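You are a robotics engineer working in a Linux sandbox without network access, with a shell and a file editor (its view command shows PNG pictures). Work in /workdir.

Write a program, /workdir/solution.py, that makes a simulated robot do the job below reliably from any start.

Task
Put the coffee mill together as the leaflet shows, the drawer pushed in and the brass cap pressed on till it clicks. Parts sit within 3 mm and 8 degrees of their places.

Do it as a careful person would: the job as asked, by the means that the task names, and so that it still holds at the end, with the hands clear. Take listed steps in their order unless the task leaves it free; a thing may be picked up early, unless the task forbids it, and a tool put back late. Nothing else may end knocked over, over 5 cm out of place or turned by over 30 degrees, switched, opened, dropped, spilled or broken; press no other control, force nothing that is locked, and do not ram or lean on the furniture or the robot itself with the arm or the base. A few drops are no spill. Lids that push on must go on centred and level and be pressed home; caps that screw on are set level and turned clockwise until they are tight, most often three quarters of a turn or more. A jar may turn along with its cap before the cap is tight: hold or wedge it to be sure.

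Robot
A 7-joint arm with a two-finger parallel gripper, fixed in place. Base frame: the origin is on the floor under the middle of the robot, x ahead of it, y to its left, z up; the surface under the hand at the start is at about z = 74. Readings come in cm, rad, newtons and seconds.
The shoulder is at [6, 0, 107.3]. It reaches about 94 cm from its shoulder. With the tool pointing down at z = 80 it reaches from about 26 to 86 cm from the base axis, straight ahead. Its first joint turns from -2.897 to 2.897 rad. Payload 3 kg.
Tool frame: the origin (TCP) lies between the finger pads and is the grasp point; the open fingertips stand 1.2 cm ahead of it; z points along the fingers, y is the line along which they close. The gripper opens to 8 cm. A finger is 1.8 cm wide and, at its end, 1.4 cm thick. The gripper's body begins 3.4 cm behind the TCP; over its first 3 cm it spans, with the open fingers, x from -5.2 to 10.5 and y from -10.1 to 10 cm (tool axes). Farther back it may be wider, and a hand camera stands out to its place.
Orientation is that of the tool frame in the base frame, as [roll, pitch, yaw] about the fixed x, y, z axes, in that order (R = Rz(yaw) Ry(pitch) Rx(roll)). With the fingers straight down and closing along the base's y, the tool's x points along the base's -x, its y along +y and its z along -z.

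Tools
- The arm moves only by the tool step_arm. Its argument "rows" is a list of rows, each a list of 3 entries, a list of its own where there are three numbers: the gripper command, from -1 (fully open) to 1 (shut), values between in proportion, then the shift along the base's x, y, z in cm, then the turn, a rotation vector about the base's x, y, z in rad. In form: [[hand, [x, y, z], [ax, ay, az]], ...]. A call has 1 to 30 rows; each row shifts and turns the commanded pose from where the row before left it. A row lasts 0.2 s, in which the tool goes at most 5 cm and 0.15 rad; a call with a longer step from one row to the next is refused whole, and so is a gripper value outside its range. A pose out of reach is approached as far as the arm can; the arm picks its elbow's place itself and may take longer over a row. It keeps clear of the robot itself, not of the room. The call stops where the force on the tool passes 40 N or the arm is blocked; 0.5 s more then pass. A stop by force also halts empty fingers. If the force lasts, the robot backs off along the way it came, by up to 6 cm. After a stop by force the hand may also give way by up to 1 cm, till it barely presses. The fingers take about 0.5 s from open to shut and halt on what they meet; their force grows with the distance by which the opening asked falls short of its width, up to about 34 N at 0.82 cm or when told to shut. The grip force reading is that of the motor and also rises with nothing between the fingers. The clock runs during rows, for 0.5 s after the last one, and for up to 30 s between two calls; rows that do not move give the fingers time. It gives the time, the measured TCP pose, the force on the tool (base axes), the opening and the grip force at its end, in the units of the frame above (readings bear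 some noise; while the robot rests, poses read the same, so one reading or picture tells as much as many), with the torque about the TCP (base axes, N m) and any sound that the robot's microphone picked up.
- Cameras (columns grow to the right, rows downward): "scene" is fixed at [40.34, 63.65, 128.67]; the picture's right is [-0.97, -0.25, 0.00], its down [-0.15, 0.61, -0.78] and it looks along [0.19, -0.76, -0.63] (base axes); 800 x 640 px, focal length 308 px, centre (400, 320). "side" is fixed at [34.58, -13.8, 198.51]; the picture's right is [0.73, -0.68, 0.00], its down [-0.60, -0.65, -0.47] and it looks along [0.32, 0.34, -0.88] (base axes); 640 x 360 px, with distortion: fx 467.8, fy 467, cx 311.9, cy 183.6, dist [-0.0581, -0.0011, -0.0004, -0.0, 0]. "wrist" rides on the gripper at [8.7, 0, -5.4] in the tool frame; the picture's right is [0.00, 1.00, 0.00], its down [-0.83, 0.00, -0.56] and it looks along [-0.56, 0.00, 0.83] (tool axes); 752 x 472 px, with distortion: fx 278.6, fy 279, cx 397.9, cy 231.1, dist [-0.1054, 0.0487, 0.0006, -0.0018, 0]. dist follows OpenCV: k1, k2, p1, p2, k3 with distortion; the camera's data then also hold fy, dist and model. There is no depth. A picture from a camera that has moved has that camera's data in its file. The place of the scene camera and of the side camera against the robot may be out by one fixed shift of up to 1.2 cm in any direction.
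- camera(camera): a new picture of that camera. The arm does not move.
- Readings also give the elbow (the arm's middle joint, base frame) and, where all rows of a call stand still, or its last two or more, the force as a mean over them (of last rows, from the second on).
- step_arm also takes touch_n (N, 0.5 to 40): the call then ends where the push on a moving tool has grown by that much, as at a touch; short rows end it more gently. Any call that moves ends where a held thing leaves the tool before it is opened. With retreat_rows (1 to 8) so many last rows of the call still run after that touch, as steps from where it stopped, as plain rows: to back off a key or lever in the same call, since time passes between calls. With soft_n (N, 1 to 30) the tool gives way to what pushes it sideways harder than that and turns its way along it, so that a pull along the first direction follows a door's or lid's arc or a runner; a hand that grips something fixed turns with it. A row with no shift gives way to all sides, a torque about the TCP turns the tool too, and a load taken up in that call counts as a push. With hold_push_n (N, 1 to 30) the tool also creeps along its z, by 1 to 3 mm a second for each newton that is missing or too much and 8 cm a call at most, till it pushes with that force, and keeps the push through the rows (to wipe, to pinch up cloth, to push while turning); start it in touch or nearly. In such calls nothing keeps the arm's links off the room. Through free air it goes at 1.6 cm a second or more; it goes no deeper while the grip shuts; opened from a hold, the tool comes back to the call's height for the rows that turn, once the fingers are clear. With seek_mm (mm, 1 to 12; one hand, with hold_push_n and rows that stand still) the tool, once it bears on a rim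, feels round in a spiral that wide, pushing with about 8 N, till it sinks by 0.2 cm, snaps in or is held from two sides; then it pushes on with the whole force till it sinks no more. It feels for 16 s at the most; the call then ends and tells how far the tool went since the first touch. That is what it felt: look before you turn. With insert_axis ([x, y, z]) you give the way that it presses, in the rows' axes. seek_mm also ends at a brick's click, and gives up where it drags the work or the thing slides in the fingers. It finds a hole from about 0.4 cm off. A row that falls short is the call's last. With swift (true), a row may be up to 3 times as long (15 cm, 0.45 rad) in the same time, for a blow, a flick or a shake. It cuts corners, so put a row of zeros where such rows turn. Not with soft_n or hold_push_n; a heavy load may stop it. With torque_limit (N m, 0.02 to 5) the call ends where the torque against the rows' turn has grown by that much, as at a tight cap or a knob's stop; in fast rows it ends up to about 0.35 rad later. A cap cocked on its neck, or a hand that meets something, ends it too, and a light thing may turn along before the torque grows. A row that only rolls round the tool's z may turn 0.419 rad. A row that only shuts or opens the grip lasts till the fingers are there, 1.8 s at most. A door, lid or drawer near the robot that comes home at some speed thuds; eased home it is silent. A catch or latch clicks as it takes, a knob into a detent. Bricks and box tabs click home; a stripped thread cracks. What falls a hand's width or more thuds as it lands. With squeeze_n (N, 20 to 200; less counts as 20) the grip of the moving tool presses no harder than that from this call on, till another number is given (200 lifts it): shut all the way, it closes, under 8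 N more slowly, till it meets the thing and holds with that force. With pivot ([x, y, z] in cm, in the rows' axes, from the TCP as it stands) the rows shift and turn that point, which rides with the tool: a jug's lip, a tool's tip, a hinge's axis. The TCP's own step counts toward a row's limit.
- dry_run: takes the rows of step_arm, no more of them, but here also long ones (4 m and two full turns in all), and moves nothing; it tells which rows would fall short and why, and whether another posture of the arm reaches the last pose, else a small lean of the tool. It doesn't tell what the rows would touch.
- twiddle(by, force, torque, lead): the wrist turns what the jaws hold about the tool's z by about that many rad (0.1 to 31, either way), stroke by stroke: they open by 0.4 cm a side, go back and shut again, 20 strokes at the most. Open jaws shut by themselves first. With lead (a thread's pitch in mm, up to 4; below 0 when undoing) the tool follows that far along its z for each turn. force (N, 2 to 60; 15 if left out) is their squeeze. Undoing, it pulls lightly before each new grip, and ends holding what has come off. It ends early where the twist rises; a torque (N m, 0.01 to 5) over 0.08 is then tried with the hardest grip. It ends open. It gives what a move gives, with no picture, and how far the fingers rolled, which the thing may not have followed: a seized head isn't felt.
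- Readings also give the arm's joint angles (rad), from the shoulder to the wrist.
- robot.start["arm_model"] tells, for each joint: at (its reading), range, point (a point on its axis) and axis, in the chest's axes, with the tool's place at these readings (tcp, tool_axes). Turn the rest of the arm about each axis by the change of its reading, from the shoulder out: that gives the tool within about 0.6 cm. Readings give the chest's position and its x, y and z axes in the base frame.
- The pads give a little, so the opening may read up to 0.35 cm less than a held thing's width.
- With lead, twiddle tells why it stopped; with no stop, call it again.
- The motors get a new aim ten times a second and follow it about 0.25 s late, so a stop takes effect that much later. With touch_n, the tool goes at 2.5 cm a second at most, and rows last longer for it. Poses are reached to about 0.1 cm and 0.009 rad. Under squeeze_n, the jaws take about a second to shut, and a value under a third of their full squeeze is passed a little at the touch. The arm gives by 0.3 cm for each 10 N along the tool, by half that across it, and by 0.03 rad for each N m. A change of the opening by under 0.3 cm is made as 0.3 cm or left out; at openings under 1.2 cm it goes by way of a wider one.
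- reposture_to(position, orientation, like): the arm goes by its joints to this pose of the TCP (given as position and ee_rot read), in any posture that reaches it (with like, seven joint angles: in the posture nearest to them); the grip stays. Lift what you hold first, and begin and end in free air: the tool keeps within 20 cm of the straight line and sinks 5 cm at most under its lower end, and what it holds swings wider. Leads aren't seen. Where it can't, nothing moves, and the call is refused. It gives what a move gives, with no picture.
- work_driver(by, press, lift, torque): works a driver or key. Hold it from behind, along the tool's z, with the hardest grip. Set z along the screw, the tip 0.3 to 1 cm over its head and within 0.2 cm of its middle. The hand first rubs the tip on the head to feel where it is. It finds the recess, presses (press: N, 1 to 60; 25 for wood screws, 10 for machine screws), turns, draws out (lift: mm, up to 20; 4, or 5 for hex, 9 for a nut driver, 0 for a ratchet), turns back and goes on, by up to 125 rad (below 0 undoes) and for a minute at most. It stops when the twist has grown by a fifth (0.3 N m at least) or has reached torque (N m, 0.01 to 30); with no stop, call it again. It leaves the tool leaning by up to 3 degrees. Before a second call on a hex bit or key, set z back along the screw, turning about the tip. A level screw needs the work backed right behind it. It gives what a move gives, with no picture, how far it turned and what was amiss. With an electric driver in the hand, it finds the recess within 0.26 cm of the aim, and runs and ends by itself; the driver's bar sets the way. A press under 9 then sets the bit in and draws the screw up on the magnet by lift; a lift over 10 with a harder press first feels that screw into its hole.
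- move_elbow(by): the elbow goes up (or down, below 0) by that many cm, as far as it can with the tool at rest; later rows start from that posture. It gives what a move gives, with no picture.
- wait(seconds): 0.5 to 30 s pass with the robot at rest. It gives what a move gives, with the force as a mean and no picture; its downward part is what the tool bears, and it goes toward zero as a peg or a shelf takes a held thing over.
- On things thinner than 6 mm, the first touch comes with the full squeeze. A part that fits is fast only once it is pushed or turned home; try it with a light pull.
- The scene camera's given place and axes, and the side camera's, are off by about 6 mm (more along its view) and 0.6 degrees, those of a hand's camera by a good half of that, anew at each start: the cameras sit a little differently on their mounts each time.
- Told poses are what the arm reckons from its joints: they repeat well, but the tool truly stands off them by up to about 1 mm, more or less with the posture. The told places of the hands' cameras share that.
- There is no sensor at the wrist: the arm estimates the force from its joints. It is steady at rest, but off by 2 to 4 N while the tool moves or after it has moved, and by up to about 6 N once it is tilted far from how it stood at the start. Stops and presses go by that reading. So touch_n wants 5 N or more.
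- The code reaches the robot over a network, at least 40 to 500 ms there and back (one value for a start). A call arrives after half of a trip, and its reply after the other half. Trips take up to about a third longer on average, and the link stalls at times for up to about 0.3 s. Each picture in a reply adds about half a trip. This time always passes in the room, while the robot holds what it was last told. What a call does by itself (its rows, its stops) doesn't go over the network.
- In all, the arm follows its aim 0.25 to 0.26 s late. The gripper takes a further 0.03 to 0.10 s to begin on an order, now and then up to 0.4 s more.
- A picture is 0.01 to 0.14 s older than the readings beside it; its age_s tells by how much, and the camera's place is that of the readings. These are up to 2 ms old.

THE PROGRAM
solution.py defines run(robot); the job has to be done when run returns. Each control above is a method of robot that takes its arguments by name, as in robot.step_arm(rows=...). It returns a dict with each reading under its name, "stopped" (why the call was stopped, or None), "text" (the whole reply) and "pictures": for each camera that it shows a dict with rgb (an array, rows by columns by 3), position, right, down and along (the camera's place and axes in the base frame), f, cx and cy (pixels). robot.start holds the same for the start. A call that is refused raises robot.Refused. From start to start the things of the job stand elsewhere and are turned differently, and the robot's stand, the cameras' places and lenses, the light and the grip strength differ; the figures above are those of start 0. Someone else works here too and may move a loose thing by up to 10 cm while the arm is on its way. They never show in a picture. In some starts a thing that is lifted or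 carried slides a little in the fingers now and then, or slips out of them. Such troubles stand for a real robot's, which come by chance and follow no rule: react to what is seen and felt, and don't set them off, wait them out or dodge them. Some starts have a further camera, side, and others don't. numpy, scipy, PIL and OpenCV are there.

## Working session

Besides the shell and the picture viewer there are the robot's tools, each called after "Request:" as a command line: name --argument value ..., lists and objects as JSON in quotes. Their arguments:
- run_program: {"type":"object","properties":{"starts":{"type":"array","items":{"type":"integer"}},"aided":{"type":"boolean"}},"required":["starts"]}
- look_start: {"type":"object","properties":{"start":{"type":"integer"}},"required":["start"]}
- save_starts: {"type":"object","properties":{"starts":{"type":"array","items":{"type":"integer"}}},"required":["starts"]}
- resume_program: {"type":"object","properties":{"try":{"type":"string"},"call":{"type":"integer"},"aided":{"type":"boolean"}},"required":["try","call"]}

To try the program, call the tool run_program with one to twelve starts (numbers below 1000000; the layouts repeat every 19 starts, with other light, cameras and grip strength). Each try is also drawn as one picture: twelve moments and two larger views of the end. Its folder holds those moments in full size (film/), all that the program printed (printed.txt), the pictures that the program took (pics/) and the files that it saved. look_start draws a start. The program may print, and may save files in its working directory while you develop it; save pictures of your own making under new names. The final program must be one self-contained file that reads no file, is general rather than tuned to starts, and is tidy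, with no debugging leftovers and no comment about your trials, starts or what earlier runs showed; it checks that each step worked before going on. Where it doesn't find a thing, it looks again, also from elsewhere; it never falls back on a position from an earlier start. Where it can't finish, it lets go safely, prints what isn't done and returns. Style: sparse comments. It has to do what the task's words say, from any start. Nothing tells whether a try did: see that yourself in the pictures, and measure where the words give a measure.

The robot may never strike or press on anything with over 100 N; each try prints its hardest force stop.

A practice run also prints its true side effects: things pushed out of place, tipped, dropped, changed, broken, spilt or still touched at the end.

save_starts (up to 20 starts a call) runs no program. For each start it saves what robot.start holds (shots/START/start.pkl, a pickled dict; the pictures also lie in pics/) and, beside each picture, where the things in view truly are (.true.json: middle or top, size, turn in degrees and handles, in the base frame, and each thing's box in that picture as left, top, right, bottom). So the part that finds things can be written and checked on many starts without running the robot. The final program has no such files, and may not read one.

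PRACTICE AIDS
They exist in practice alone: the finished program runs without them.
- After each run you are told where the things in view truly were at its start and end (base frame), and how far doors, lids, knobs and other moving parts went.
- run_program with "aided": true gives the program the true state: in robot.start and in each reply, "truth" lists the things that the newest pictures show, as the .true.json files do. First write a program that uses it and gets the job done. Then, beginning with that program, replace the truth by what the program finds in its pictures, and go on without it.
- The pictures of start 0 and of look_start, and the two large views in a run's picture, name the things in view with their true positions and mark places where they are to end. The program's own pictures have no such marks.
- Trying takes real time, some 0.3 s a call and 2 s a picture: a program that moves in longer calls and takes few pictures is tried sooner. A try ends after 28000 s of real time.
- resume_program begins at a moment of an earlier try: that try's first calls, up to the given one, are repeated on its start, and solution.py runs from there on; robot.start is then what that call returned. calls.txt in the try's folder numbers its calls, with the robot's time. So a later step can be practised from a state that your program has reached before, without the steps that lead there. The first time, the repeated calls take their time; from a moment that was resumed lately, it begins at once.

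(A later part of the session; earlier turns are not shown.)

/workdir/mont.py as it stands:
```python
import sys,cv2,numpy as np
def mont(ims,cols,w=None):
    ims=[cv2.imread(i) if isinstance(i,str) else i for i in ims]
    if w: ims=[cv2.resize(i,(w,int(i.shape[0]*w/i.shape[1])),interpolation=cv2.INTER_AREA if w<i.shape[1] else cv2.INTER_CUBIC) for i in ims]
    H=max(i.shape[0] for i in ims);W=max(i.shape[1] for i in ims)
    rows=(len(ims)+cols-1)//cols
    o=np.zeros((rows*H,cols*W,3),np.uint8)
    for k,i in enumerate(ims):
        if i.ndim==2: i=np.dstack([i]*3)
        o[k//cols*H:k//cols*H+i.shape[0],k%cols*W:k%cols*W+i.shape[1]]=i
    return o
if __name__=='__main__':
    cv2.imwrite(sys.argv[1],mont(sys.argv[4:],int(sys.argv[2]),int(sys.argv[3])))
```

View /workdir/v/a.png

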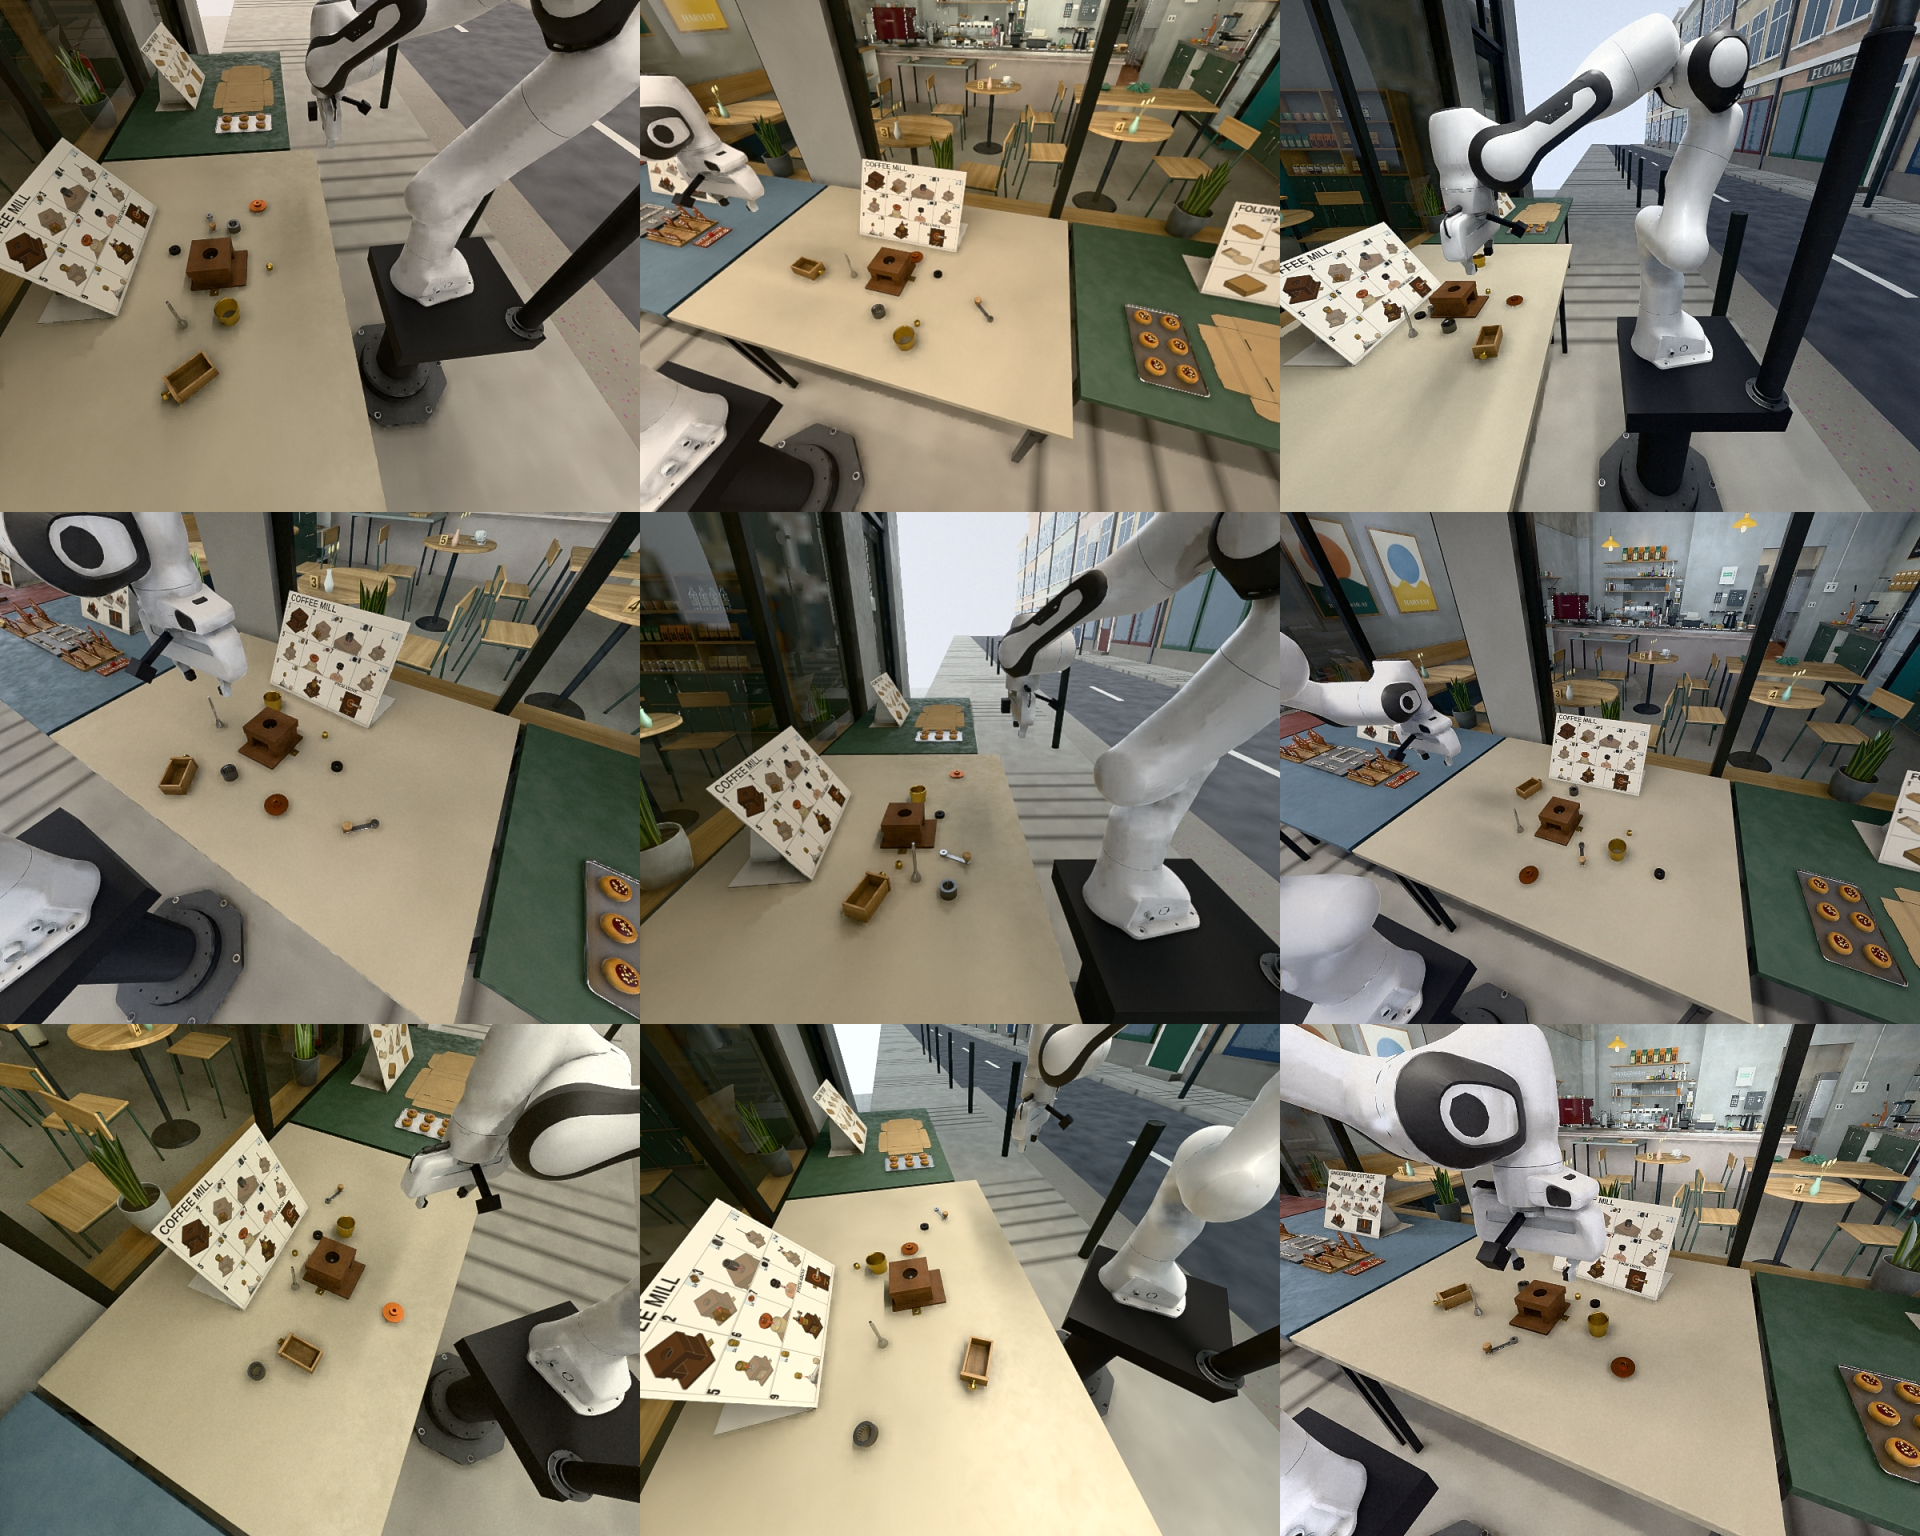

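View /workdir/v/b.png

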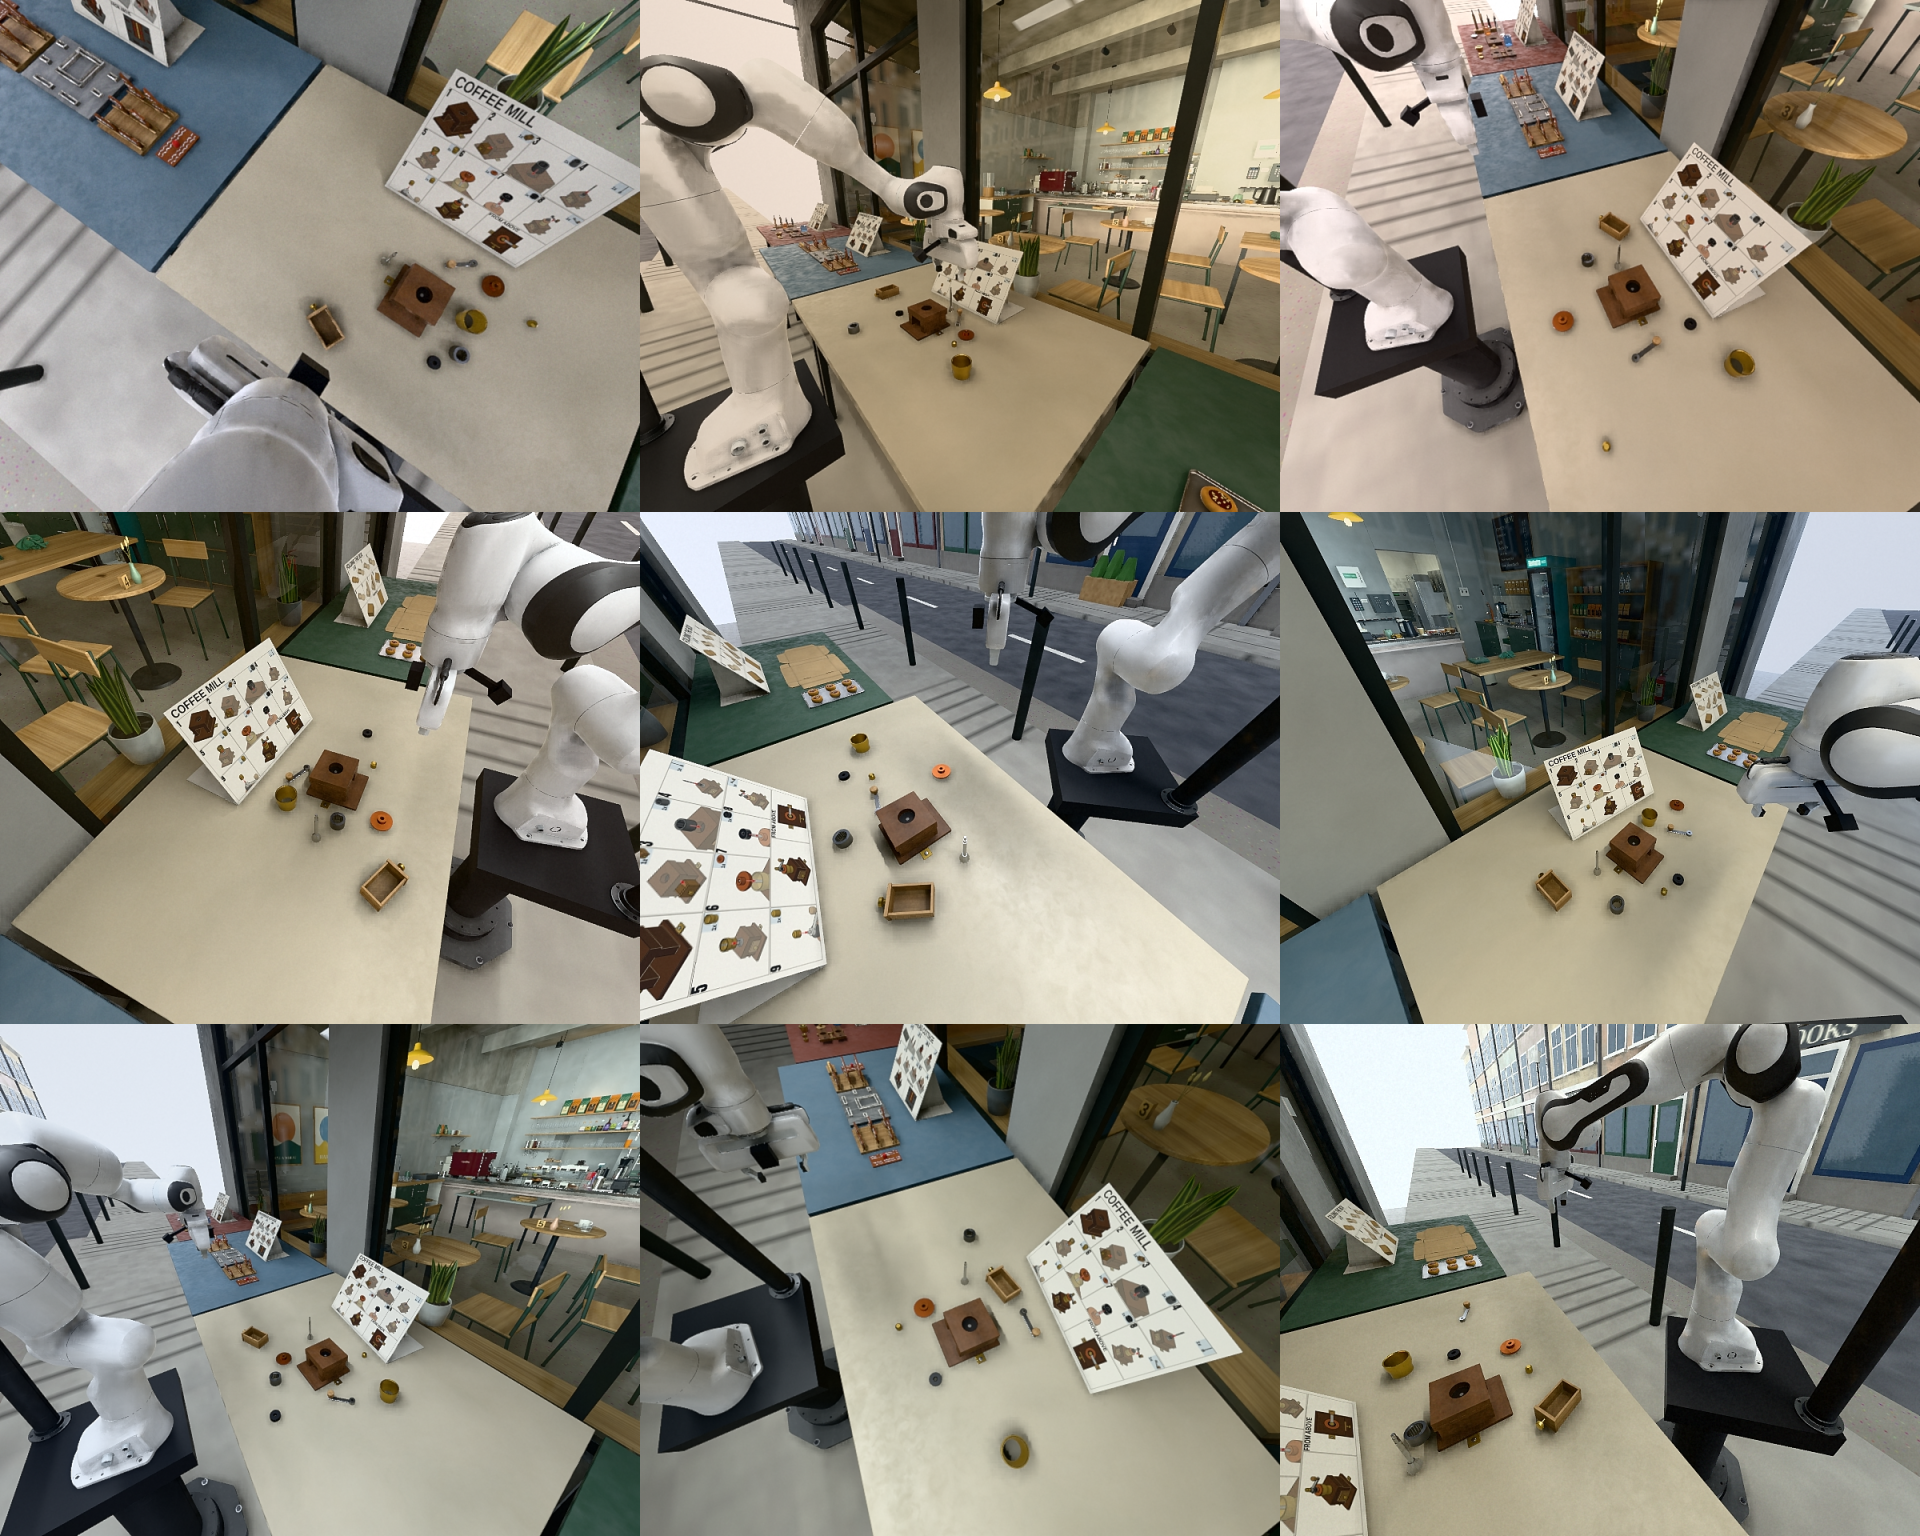

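View /workdir/v/c.png

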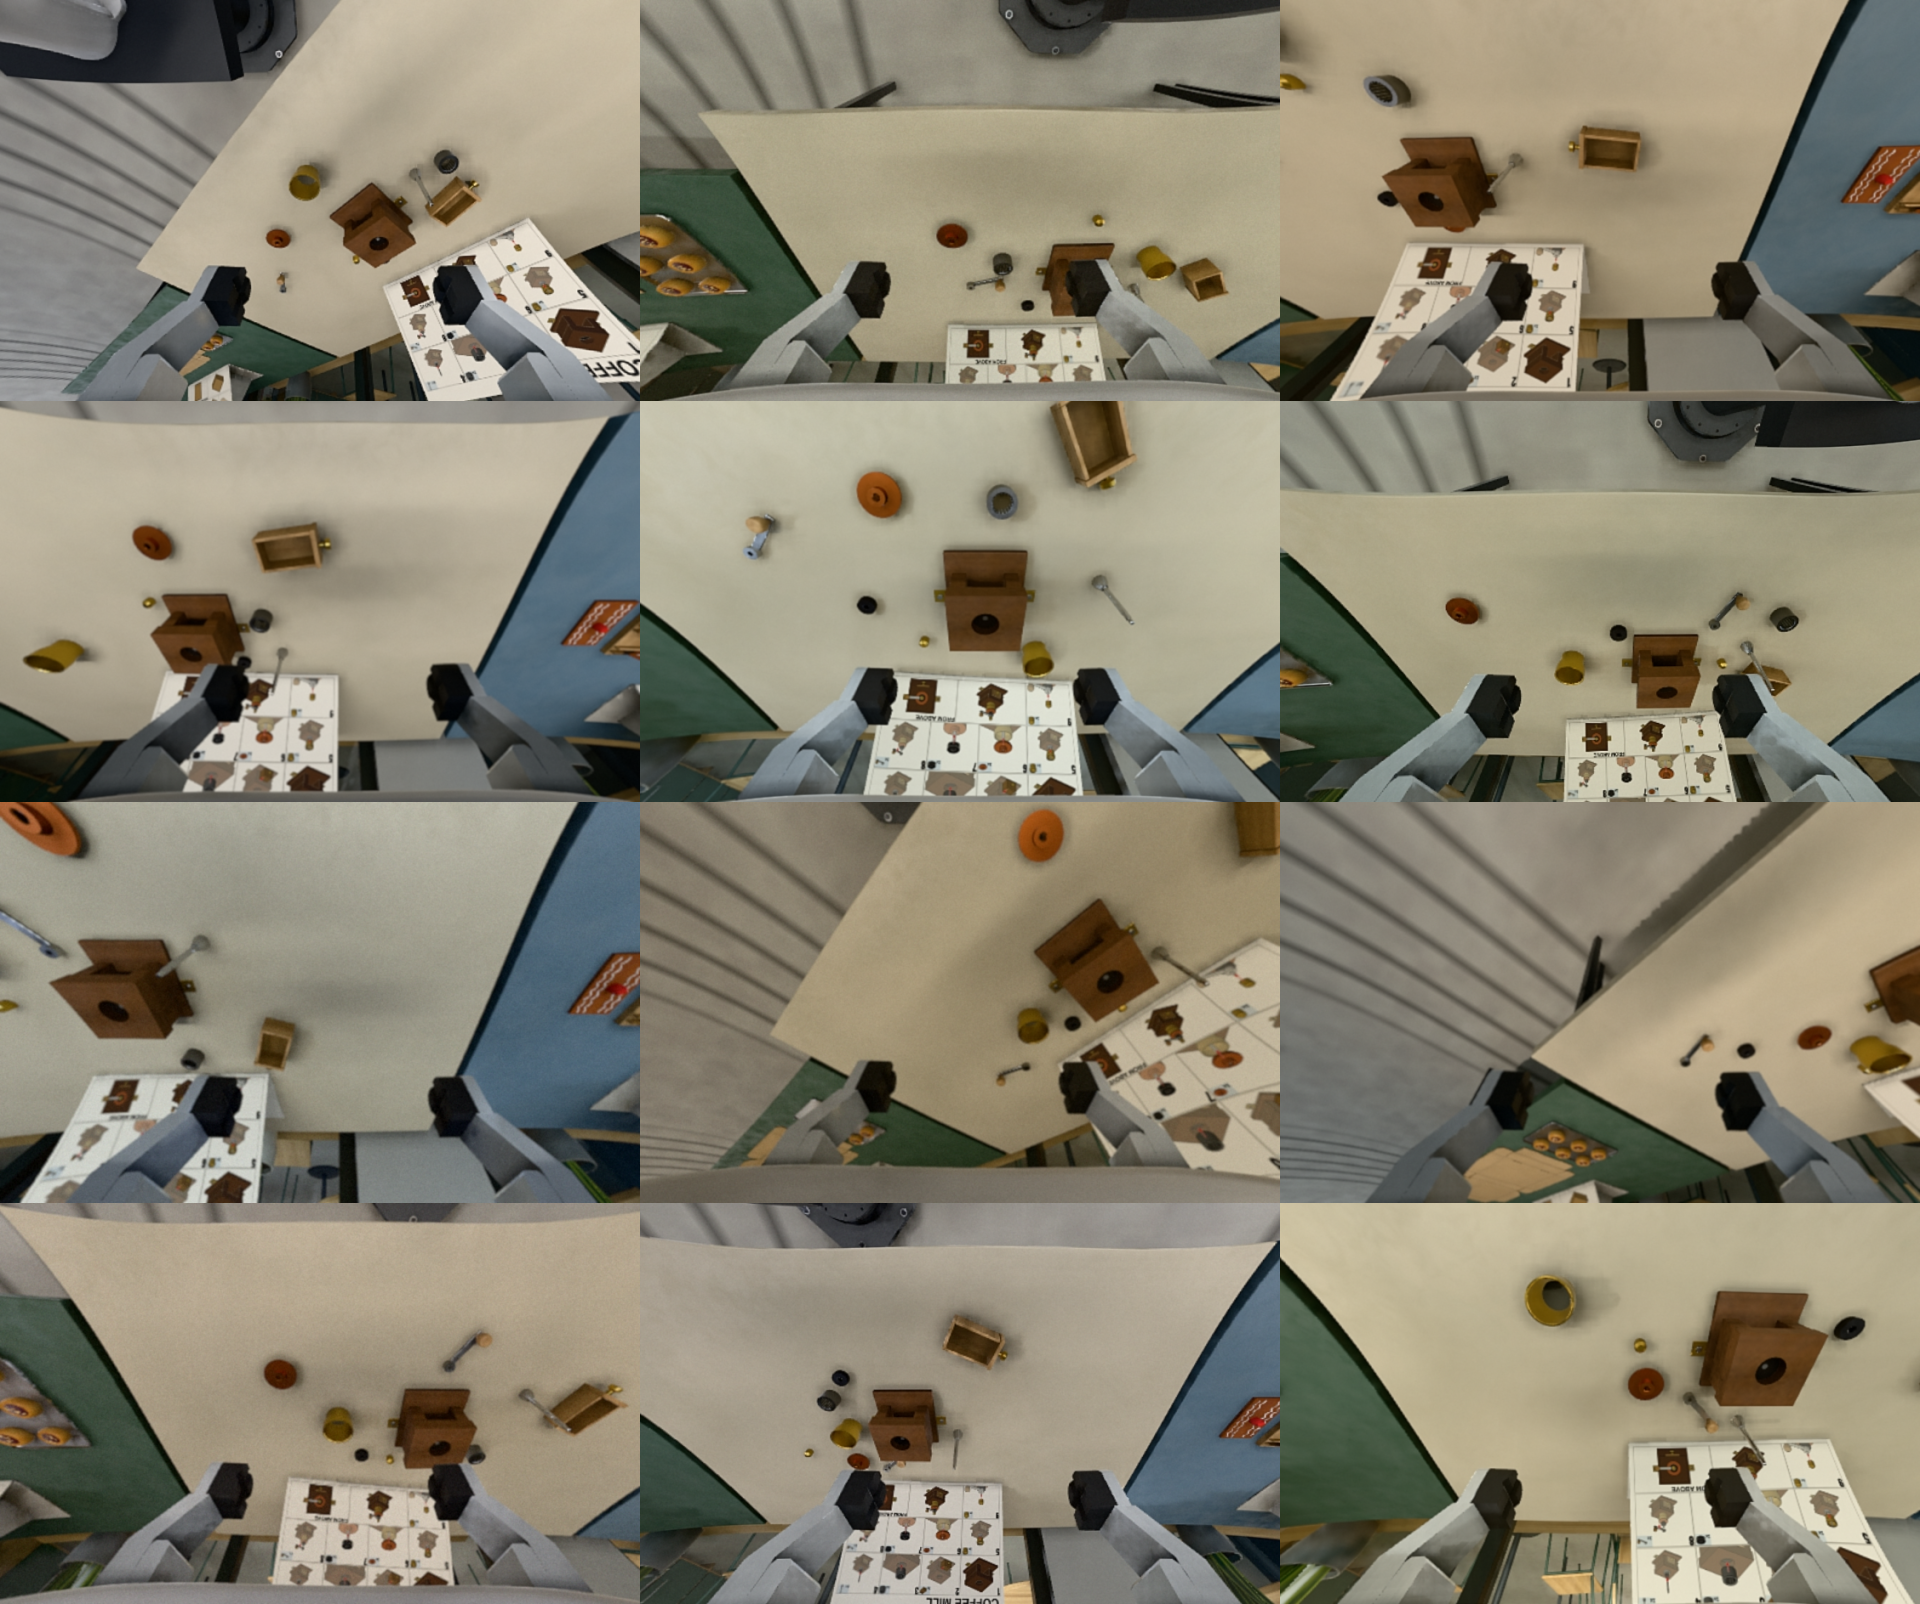

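```bash
cd /workdir; cat > base.py <<'E'
import pickle, time
import numpy as np, cv2
from scipy.spatial.transform import Rotation as Rot

def down(yaw):
    return Rot.from_euler('z', yaw).as_matrix() @ np.diag([-1., 1, -1])

class Arm:
    def __init__(s, robot):
        s.r = robot; s.last = robot.start; s.g = -1.0; s.sync(); s.log=[]
    def sync(s):
        s.p = np.array(s.last['position'], float)
        s.R = Rot.from_euler('xyz', s.last['ee_rot']).as_matrix()
    def go(s, p=None, R=None, g=None, step=4.0, turn=0.13, still=0, **kw):
        p = s.p if p is None else np.array(p, float); R = s.R if R is None else R
        if g is not None: s.g = g
        rv = Rot.from_matrix(R @ s.R.T).as_rotvec(); d = p - s.p
        n = int(max(1, np.ceil(np.linalg.norm(d)/step), np.ceil(np.linalg.norm(rv)/turn)))
        rows = [[s.g, (d/n).tolist(), (rv/n).tolist()]]*n + [[s.g,[0,0,0],[0,0,0]]]*still
        while rows:
            s.last = s.r.step_arm(rows=rows[:30], **kw); rows = rows[30:]
            if s.last['stopped']: break
        s.p, s.R = p, R
        if s.last['stopped']:
            print('stopped', s.last['stopped']); s.sync()
        return s.last
    def pic(s, tag, cam='wrist'):
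        r = s.r.camera(camera=cam)
        s.log.append((tag, r))
        return r
    def save(s):
        pickle.dump(s.log, open('log.pkl','wb'))
E
cat base.py > solution.py; cat >> solution.py <<'E'
def run(robot):
    a = Arm(robot)
    print(robot.start.keys()); print(robot.start.get('truth'))
    r=a.go([60,-10,104], down(0)); print(r.keys(), r['pictures'].keys() if 'pictures' in r else None); print(r['text'])
    r=a.pic('a'); print(r['text'])
    tilt = Rot.from_euler('y', -0.35).as_matrix()
    for z,x in ((112,80),(104,74),(96,70)):
        for y in (2,-10,-22):
            r=a.go([x,y,z], tilt@down(0)); print(r['position']); a.pic(f'leaf{z}_{y}')
    a.go([55,-10,100], down(0))
    a.go([58,-10,92], down(0)); a.pic('mill1')
    a.go([68,-10,92], down(0)); a.pic('mill2')
    a.go([50,-10,92], down(0)); 
    a.go([48,-10,83], down(0)); a.pic('mill3')
    a.go([48,-10,96], down(0))
    for n,p in dict(drawer=[38.5,3.5,84],ring=[45.7,-7,81],shaft=[58.4,10.2,88],hopper=[74.7,1.4,88],cap=[71.9,-20.5,84],collar=[63.2,-29.7,78],crank=[50.5,-43.2,80],cover=[44.9,-23.3,80]).items():
        a.go([p[0],p[1],96]); a.go(p); a.pic(n); a.go([p[0],p[1],96])
    a.pic('scene','scene')
    a.save()
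E
```

```text
(no output)
```

Request:
run_program --starts '[5]' --aided true

```text
start 5: the program ran to its end; ended at 73 s after 62 calls; force stops 0; side effects: none; picture: runs/003_start5/film.png
truly, at the start (base frame, cm): mill drawer middle [38.5, 3.5, 76.0], turned 121.0 degrees; ring burr middle [45.7, -7.0, 75.3], turned 86.0 degrees; burr shaft middle [58.4, 10.2, 79.5], turned -114.0 degrees; brass hopper middle [74.7, 1.4, 76.3], turned 39.0 degrees; copper cover middle [44.9, -23.3, 75.0], turned 106.0 degrees; black collar middle [63.2, -29.7, 74.6], turned -160.0 degrees; crank middle [50.5, -43.2, 75.5], turned 135.0 degrees; brass cap middle [71.9, -20.5, 74.9], turned -34.0 degrees
truly, at the end (base frame, cm): mill drawer middle [38.5, 3.5, 76.0], turned 121.0 degrees; ring burr middle [45.7, -7.0, 75.3], turned 86.0 degrees; burr shaft middle [58.4, 10.2, 79.5], turned -114.0 degrees; brass hopper middle [74.7, 1.4, 76.3], turned 39.0 degrees; copper cover middle [44.9, -23.3, 75.0], turned 106.0 degrees; black collar middle [63.2, -29.7, 74.6], turned -160.0 degrees; crank middle [50.5, -43.2, 75.5], turned 135.0 degrees; brass cap middle [71.9, -20.5, 74.9], turned -34.0 degrees
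dict_keys(['stopped', 'text', 'clock', 'position', 'ee_rot', 'contact_force', 'wrist_torque', 'opening', 'grasp_force', 'joint angles', 'elbow', 'chest position', 'chest axes', 'truth', 'pictures', 'arm_model'])
[{'name': 'mill drawer', 'centre': [38.5, 3.5, 76.0], 'size': [6.0, 11.2, 4.1], 'yaw': 121.0, 'tilt': 0, 'foot_top_z': [74.0, 78.1]}, {'name': 'ring burr', 'centre': [45.7, -7.0, 75.3], 'size': [4.0, 4.0, 2.6], 'yaw': 86.0, 'tilt': 0, 'foot_top_z': [74.0, 76.6]}, {'name': 'burr shaft', 'centre': [58.4, 10.2, 79.5], 'size': [2.5, 2.5, 11.0], 'yaw': -114.0, 'tilt': 0, 'foot_top_z': [74.0, 85.0]}, {'name': 'brass hopper', 'centre': [74.7, 1.4, 76.3], 'size': [6.0, 6.0, 4.6], 'yaw': 39.0, 'tilt': 0, 'foot_top_z': [74.0, 78.6]}, {'name': 'copper cover', 'centre': [44.9, -23.3, 75.0], 'size': [5.9, 5.9, 2.1], 'yaw': 106.0, 'tilt': 0, 'foot_top_z': [74.0, 76.1]}, {'name': 'black collar', 'centre': [63.2, -29.7, 74.6], 'size': [3.2, 3.2, 1.2], 'yaw': -160.0, 'tilt': 0, 'foot_top_z': [74.0, 75.2]}, {'name': 'crank', 'centre': [50.5, -43.2, 75.5], 'size': [8.8, 2.2, 3.0], 'yaw': 135.0, 'tilt': 0, 'foot_top_z': [74.0, 77.0]}, {'name': 'brass cap', 'centre': [71.9, -20.5, 74.9], 'size': [1.8, 1.8, 1.8], 'yaw': -34.0, 'tilt': 0, 'foot_top_z': [74.0, 75.8]}]
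dict_keys(['stopped', 'text', 'clock', 'position', 'ee_rot', 'contact_force', 'wrist_torque', 'opening', 'grasp_force', 'joint angles', 'elbow', "joints allow a turn about the tool's z of", 'chest position', 'chest axes', 'truth', 'pictures']) dict_keys([])
clock: 1.5
position: [59.98, -9.98, 103.99]
ee_rot: [3.141, -0.002, -3.141]
contact_force: [-1.9, 1.2, -1.0]
wrist_torque: [-0.19, -0.24, 0.06]
opening: 8.0
grasp_force: 0.2
joint angles: [0.009, 0.038, -0.194, 2.105, 0.009, 1.002, -0.19]
elbow: [15.29, -1.49, 138.59]
joints allow a turn about the tool's z of: [2.269, -3.316]
chest position: [-0.02, 0.01, 107.29]
chest axes: [[1.0, 0.0, 0.0001], [0.0, 1.0, 0.0], [-0.0001, 0.0, 1.0]]
taken
[80.02, 2.03, 111.94]
[80.01, -9.97, 112.01]
[80.05, -21.99, 112.02]
[73.99, 1.9, 104.0]
[73.99, -9.92, 104.03]
[73.98, -22.08, 104.07]
[70.0, 2.01, 96.03]
[70.03, -9.96, 96.06]
[70.0, -22.0, 96.08]
```

```bash
cd /workdir; ls runs/003_start5 runs/003_start5/*/; head -5 runs/003_start5/calls.txt; python3 - <<'E'
import pickle,cv2
from mont import mont
L=dict(pickle.load(open('runs/003_start5/log.pkl','rb')))
print(L['a'].keys())
im=lambda k: L[k]['pictures']['wrist']['rgb'][:,:,::-1]
cv2.imwrite('v/a.png',mont([im(k)[::-1,::-1] for k in L if k.startswith('leaf')],3,640))
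E
```

```text
runs/003_start5:
calls.txt
film
film.png
log.pkl
pics
printed.txt
solution.py

runs/003_start5/film/:
00_0s.png
01_6s.png
02_18s.png
03_23s.png
04_28s.png
05_38s.png
06_43s.png
07_55s.png
08_60s.png
09_65s.png
10_73s.png
11_73s.png

runs/003_start5/pics/:
000_scene.json
000_scene.png
000_side.json
000_side.png
000_wrist.json
000_wrist.png
002_wrist.json
002_wrist.png
004_wrist.json
004_wrist.png
007_wrist.json
007_wrist.png
009_wrist.json
009_wrist.png
011_wrist.json
011_wrist.png
014_wrist.json
014_wrist.png
016_wrist.json
016_wrist.png
018_wrist.json
018_wrist.png
021_wrist.json
021_wrist.png
023_wrist.json
023_wrist.png
027_wrist.json
027_wrist.png
029_wrist.json
029_wrist.png
033_wrist.json
033_wrist.png
038_wrist.json
038_wrist.png
042_wrist.json
042_wrist.png
048_wrist.json
048_wrist.png
053_wrist.json
053_wrist.png
058_wrist.json
058_wrist.png
062_wrist.json
062_wrist.png
068_wrist.json
068_wrist.png
073_wrist.json
073_wrist.png
075_scene.json
075_scene.png
1 1.5 s step_arm
2 1.7 s camera
3 4.0 s step_arm
4 4.2 s camera
5 5.7 s step_arm
dict_keys(['stopped', 'text', 'taken', 'truth', 'pictures'])
```

View /workdir/v/a.png

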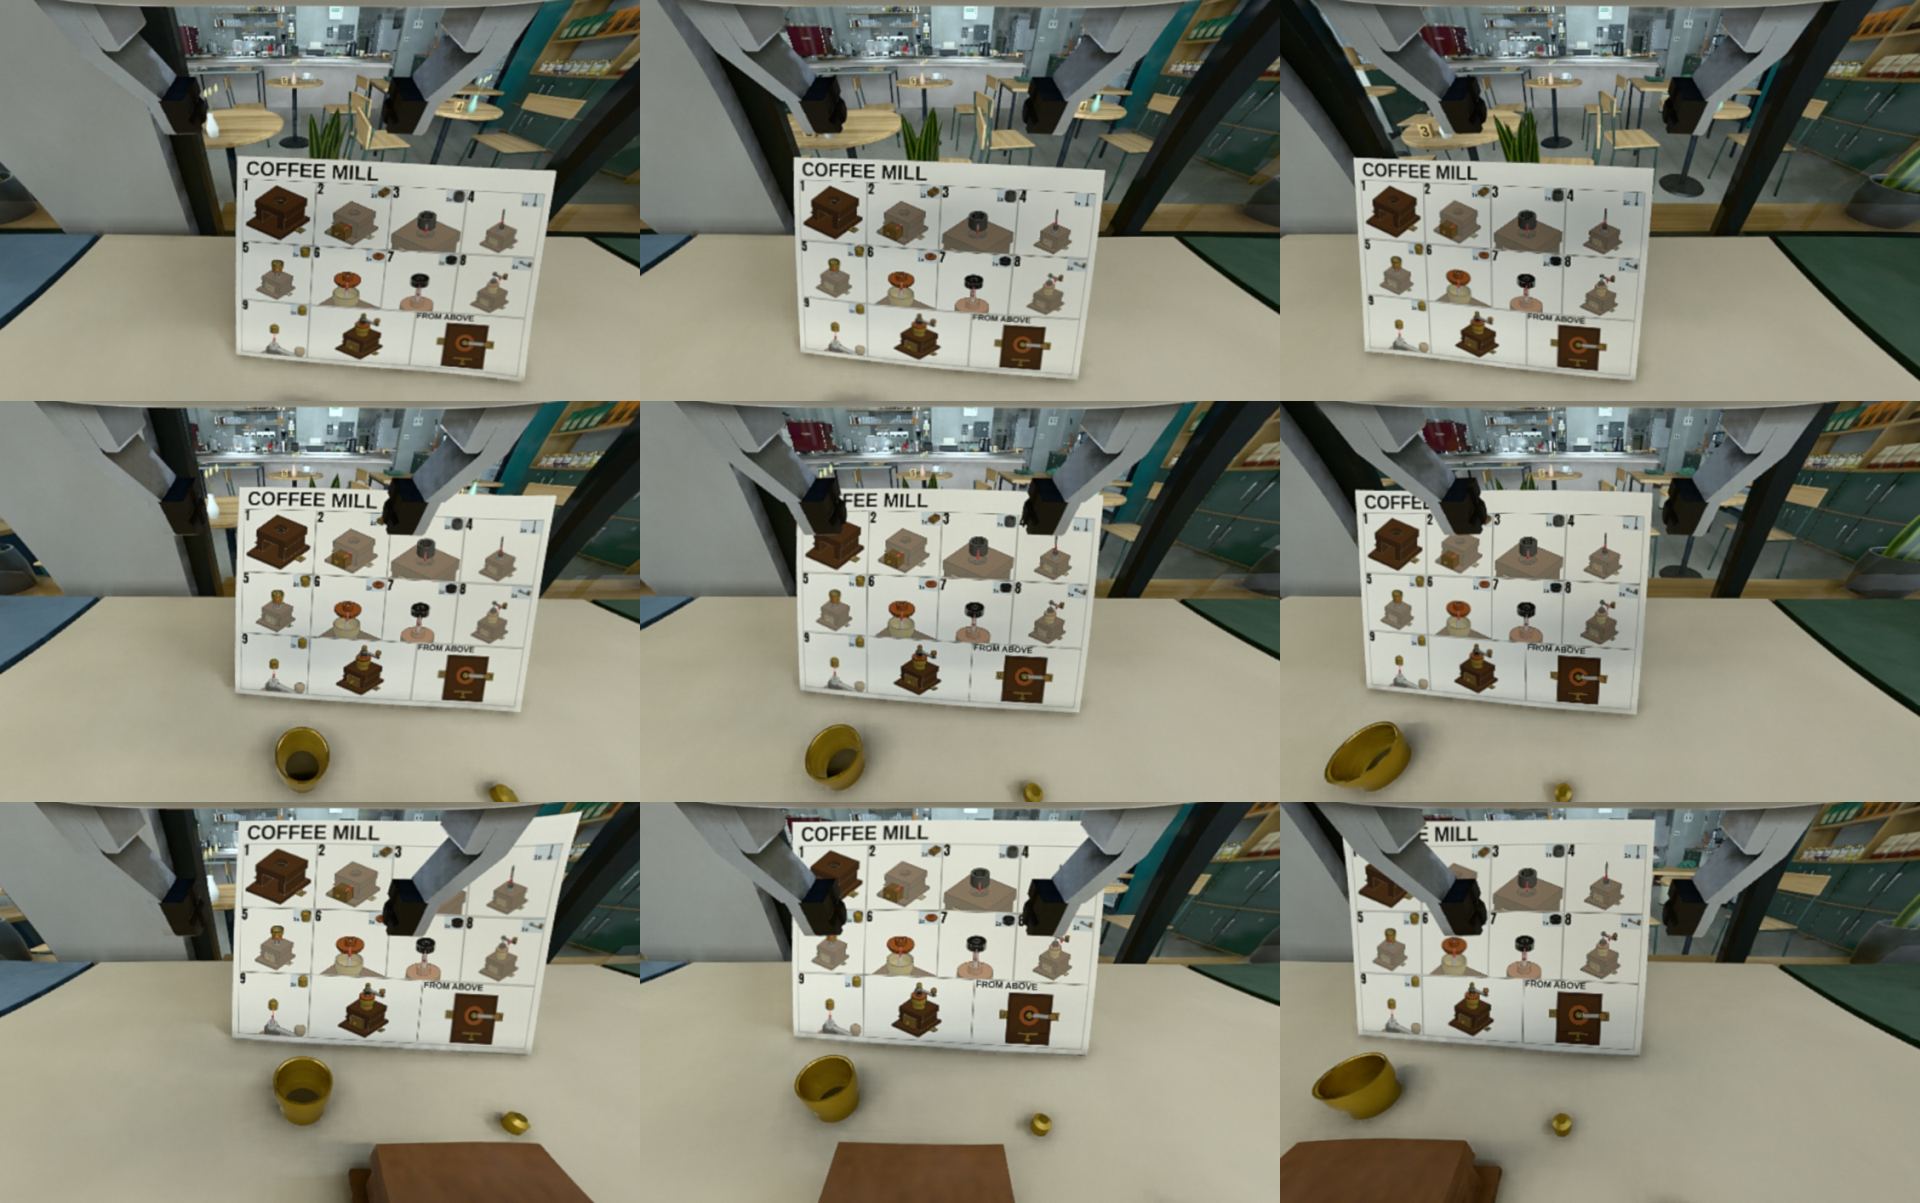

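View /workdir/runs/003_start5/film.png

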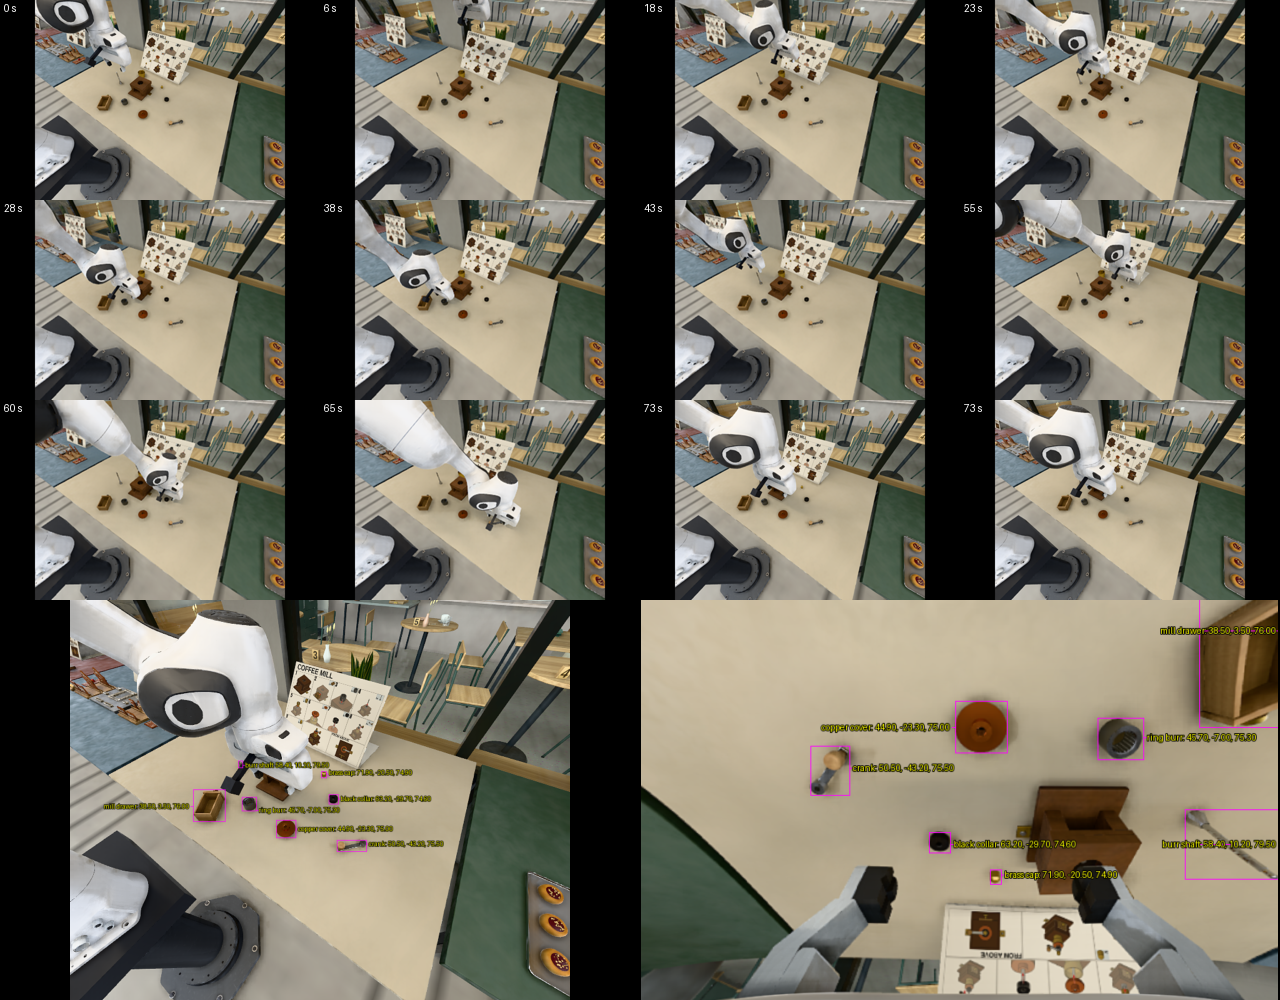

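```bash
cd /workdir; python3 - <<'E'
import pickle,cv2
from mont import mont
L=dict(pickle.load(open('runs/003_start5/log.pkl','rb')))
im=lambda k: L[k]['pictures']['wrist']['rgb'][:,:,::-1]
cv2.imwrite('v/a.png',mont([im(k)[60:400,228:568][::-1,::-1] for k in L if not k.startswith('leaf') and k not in('scene',)],4,480))
E
```

```text
(no output)
```

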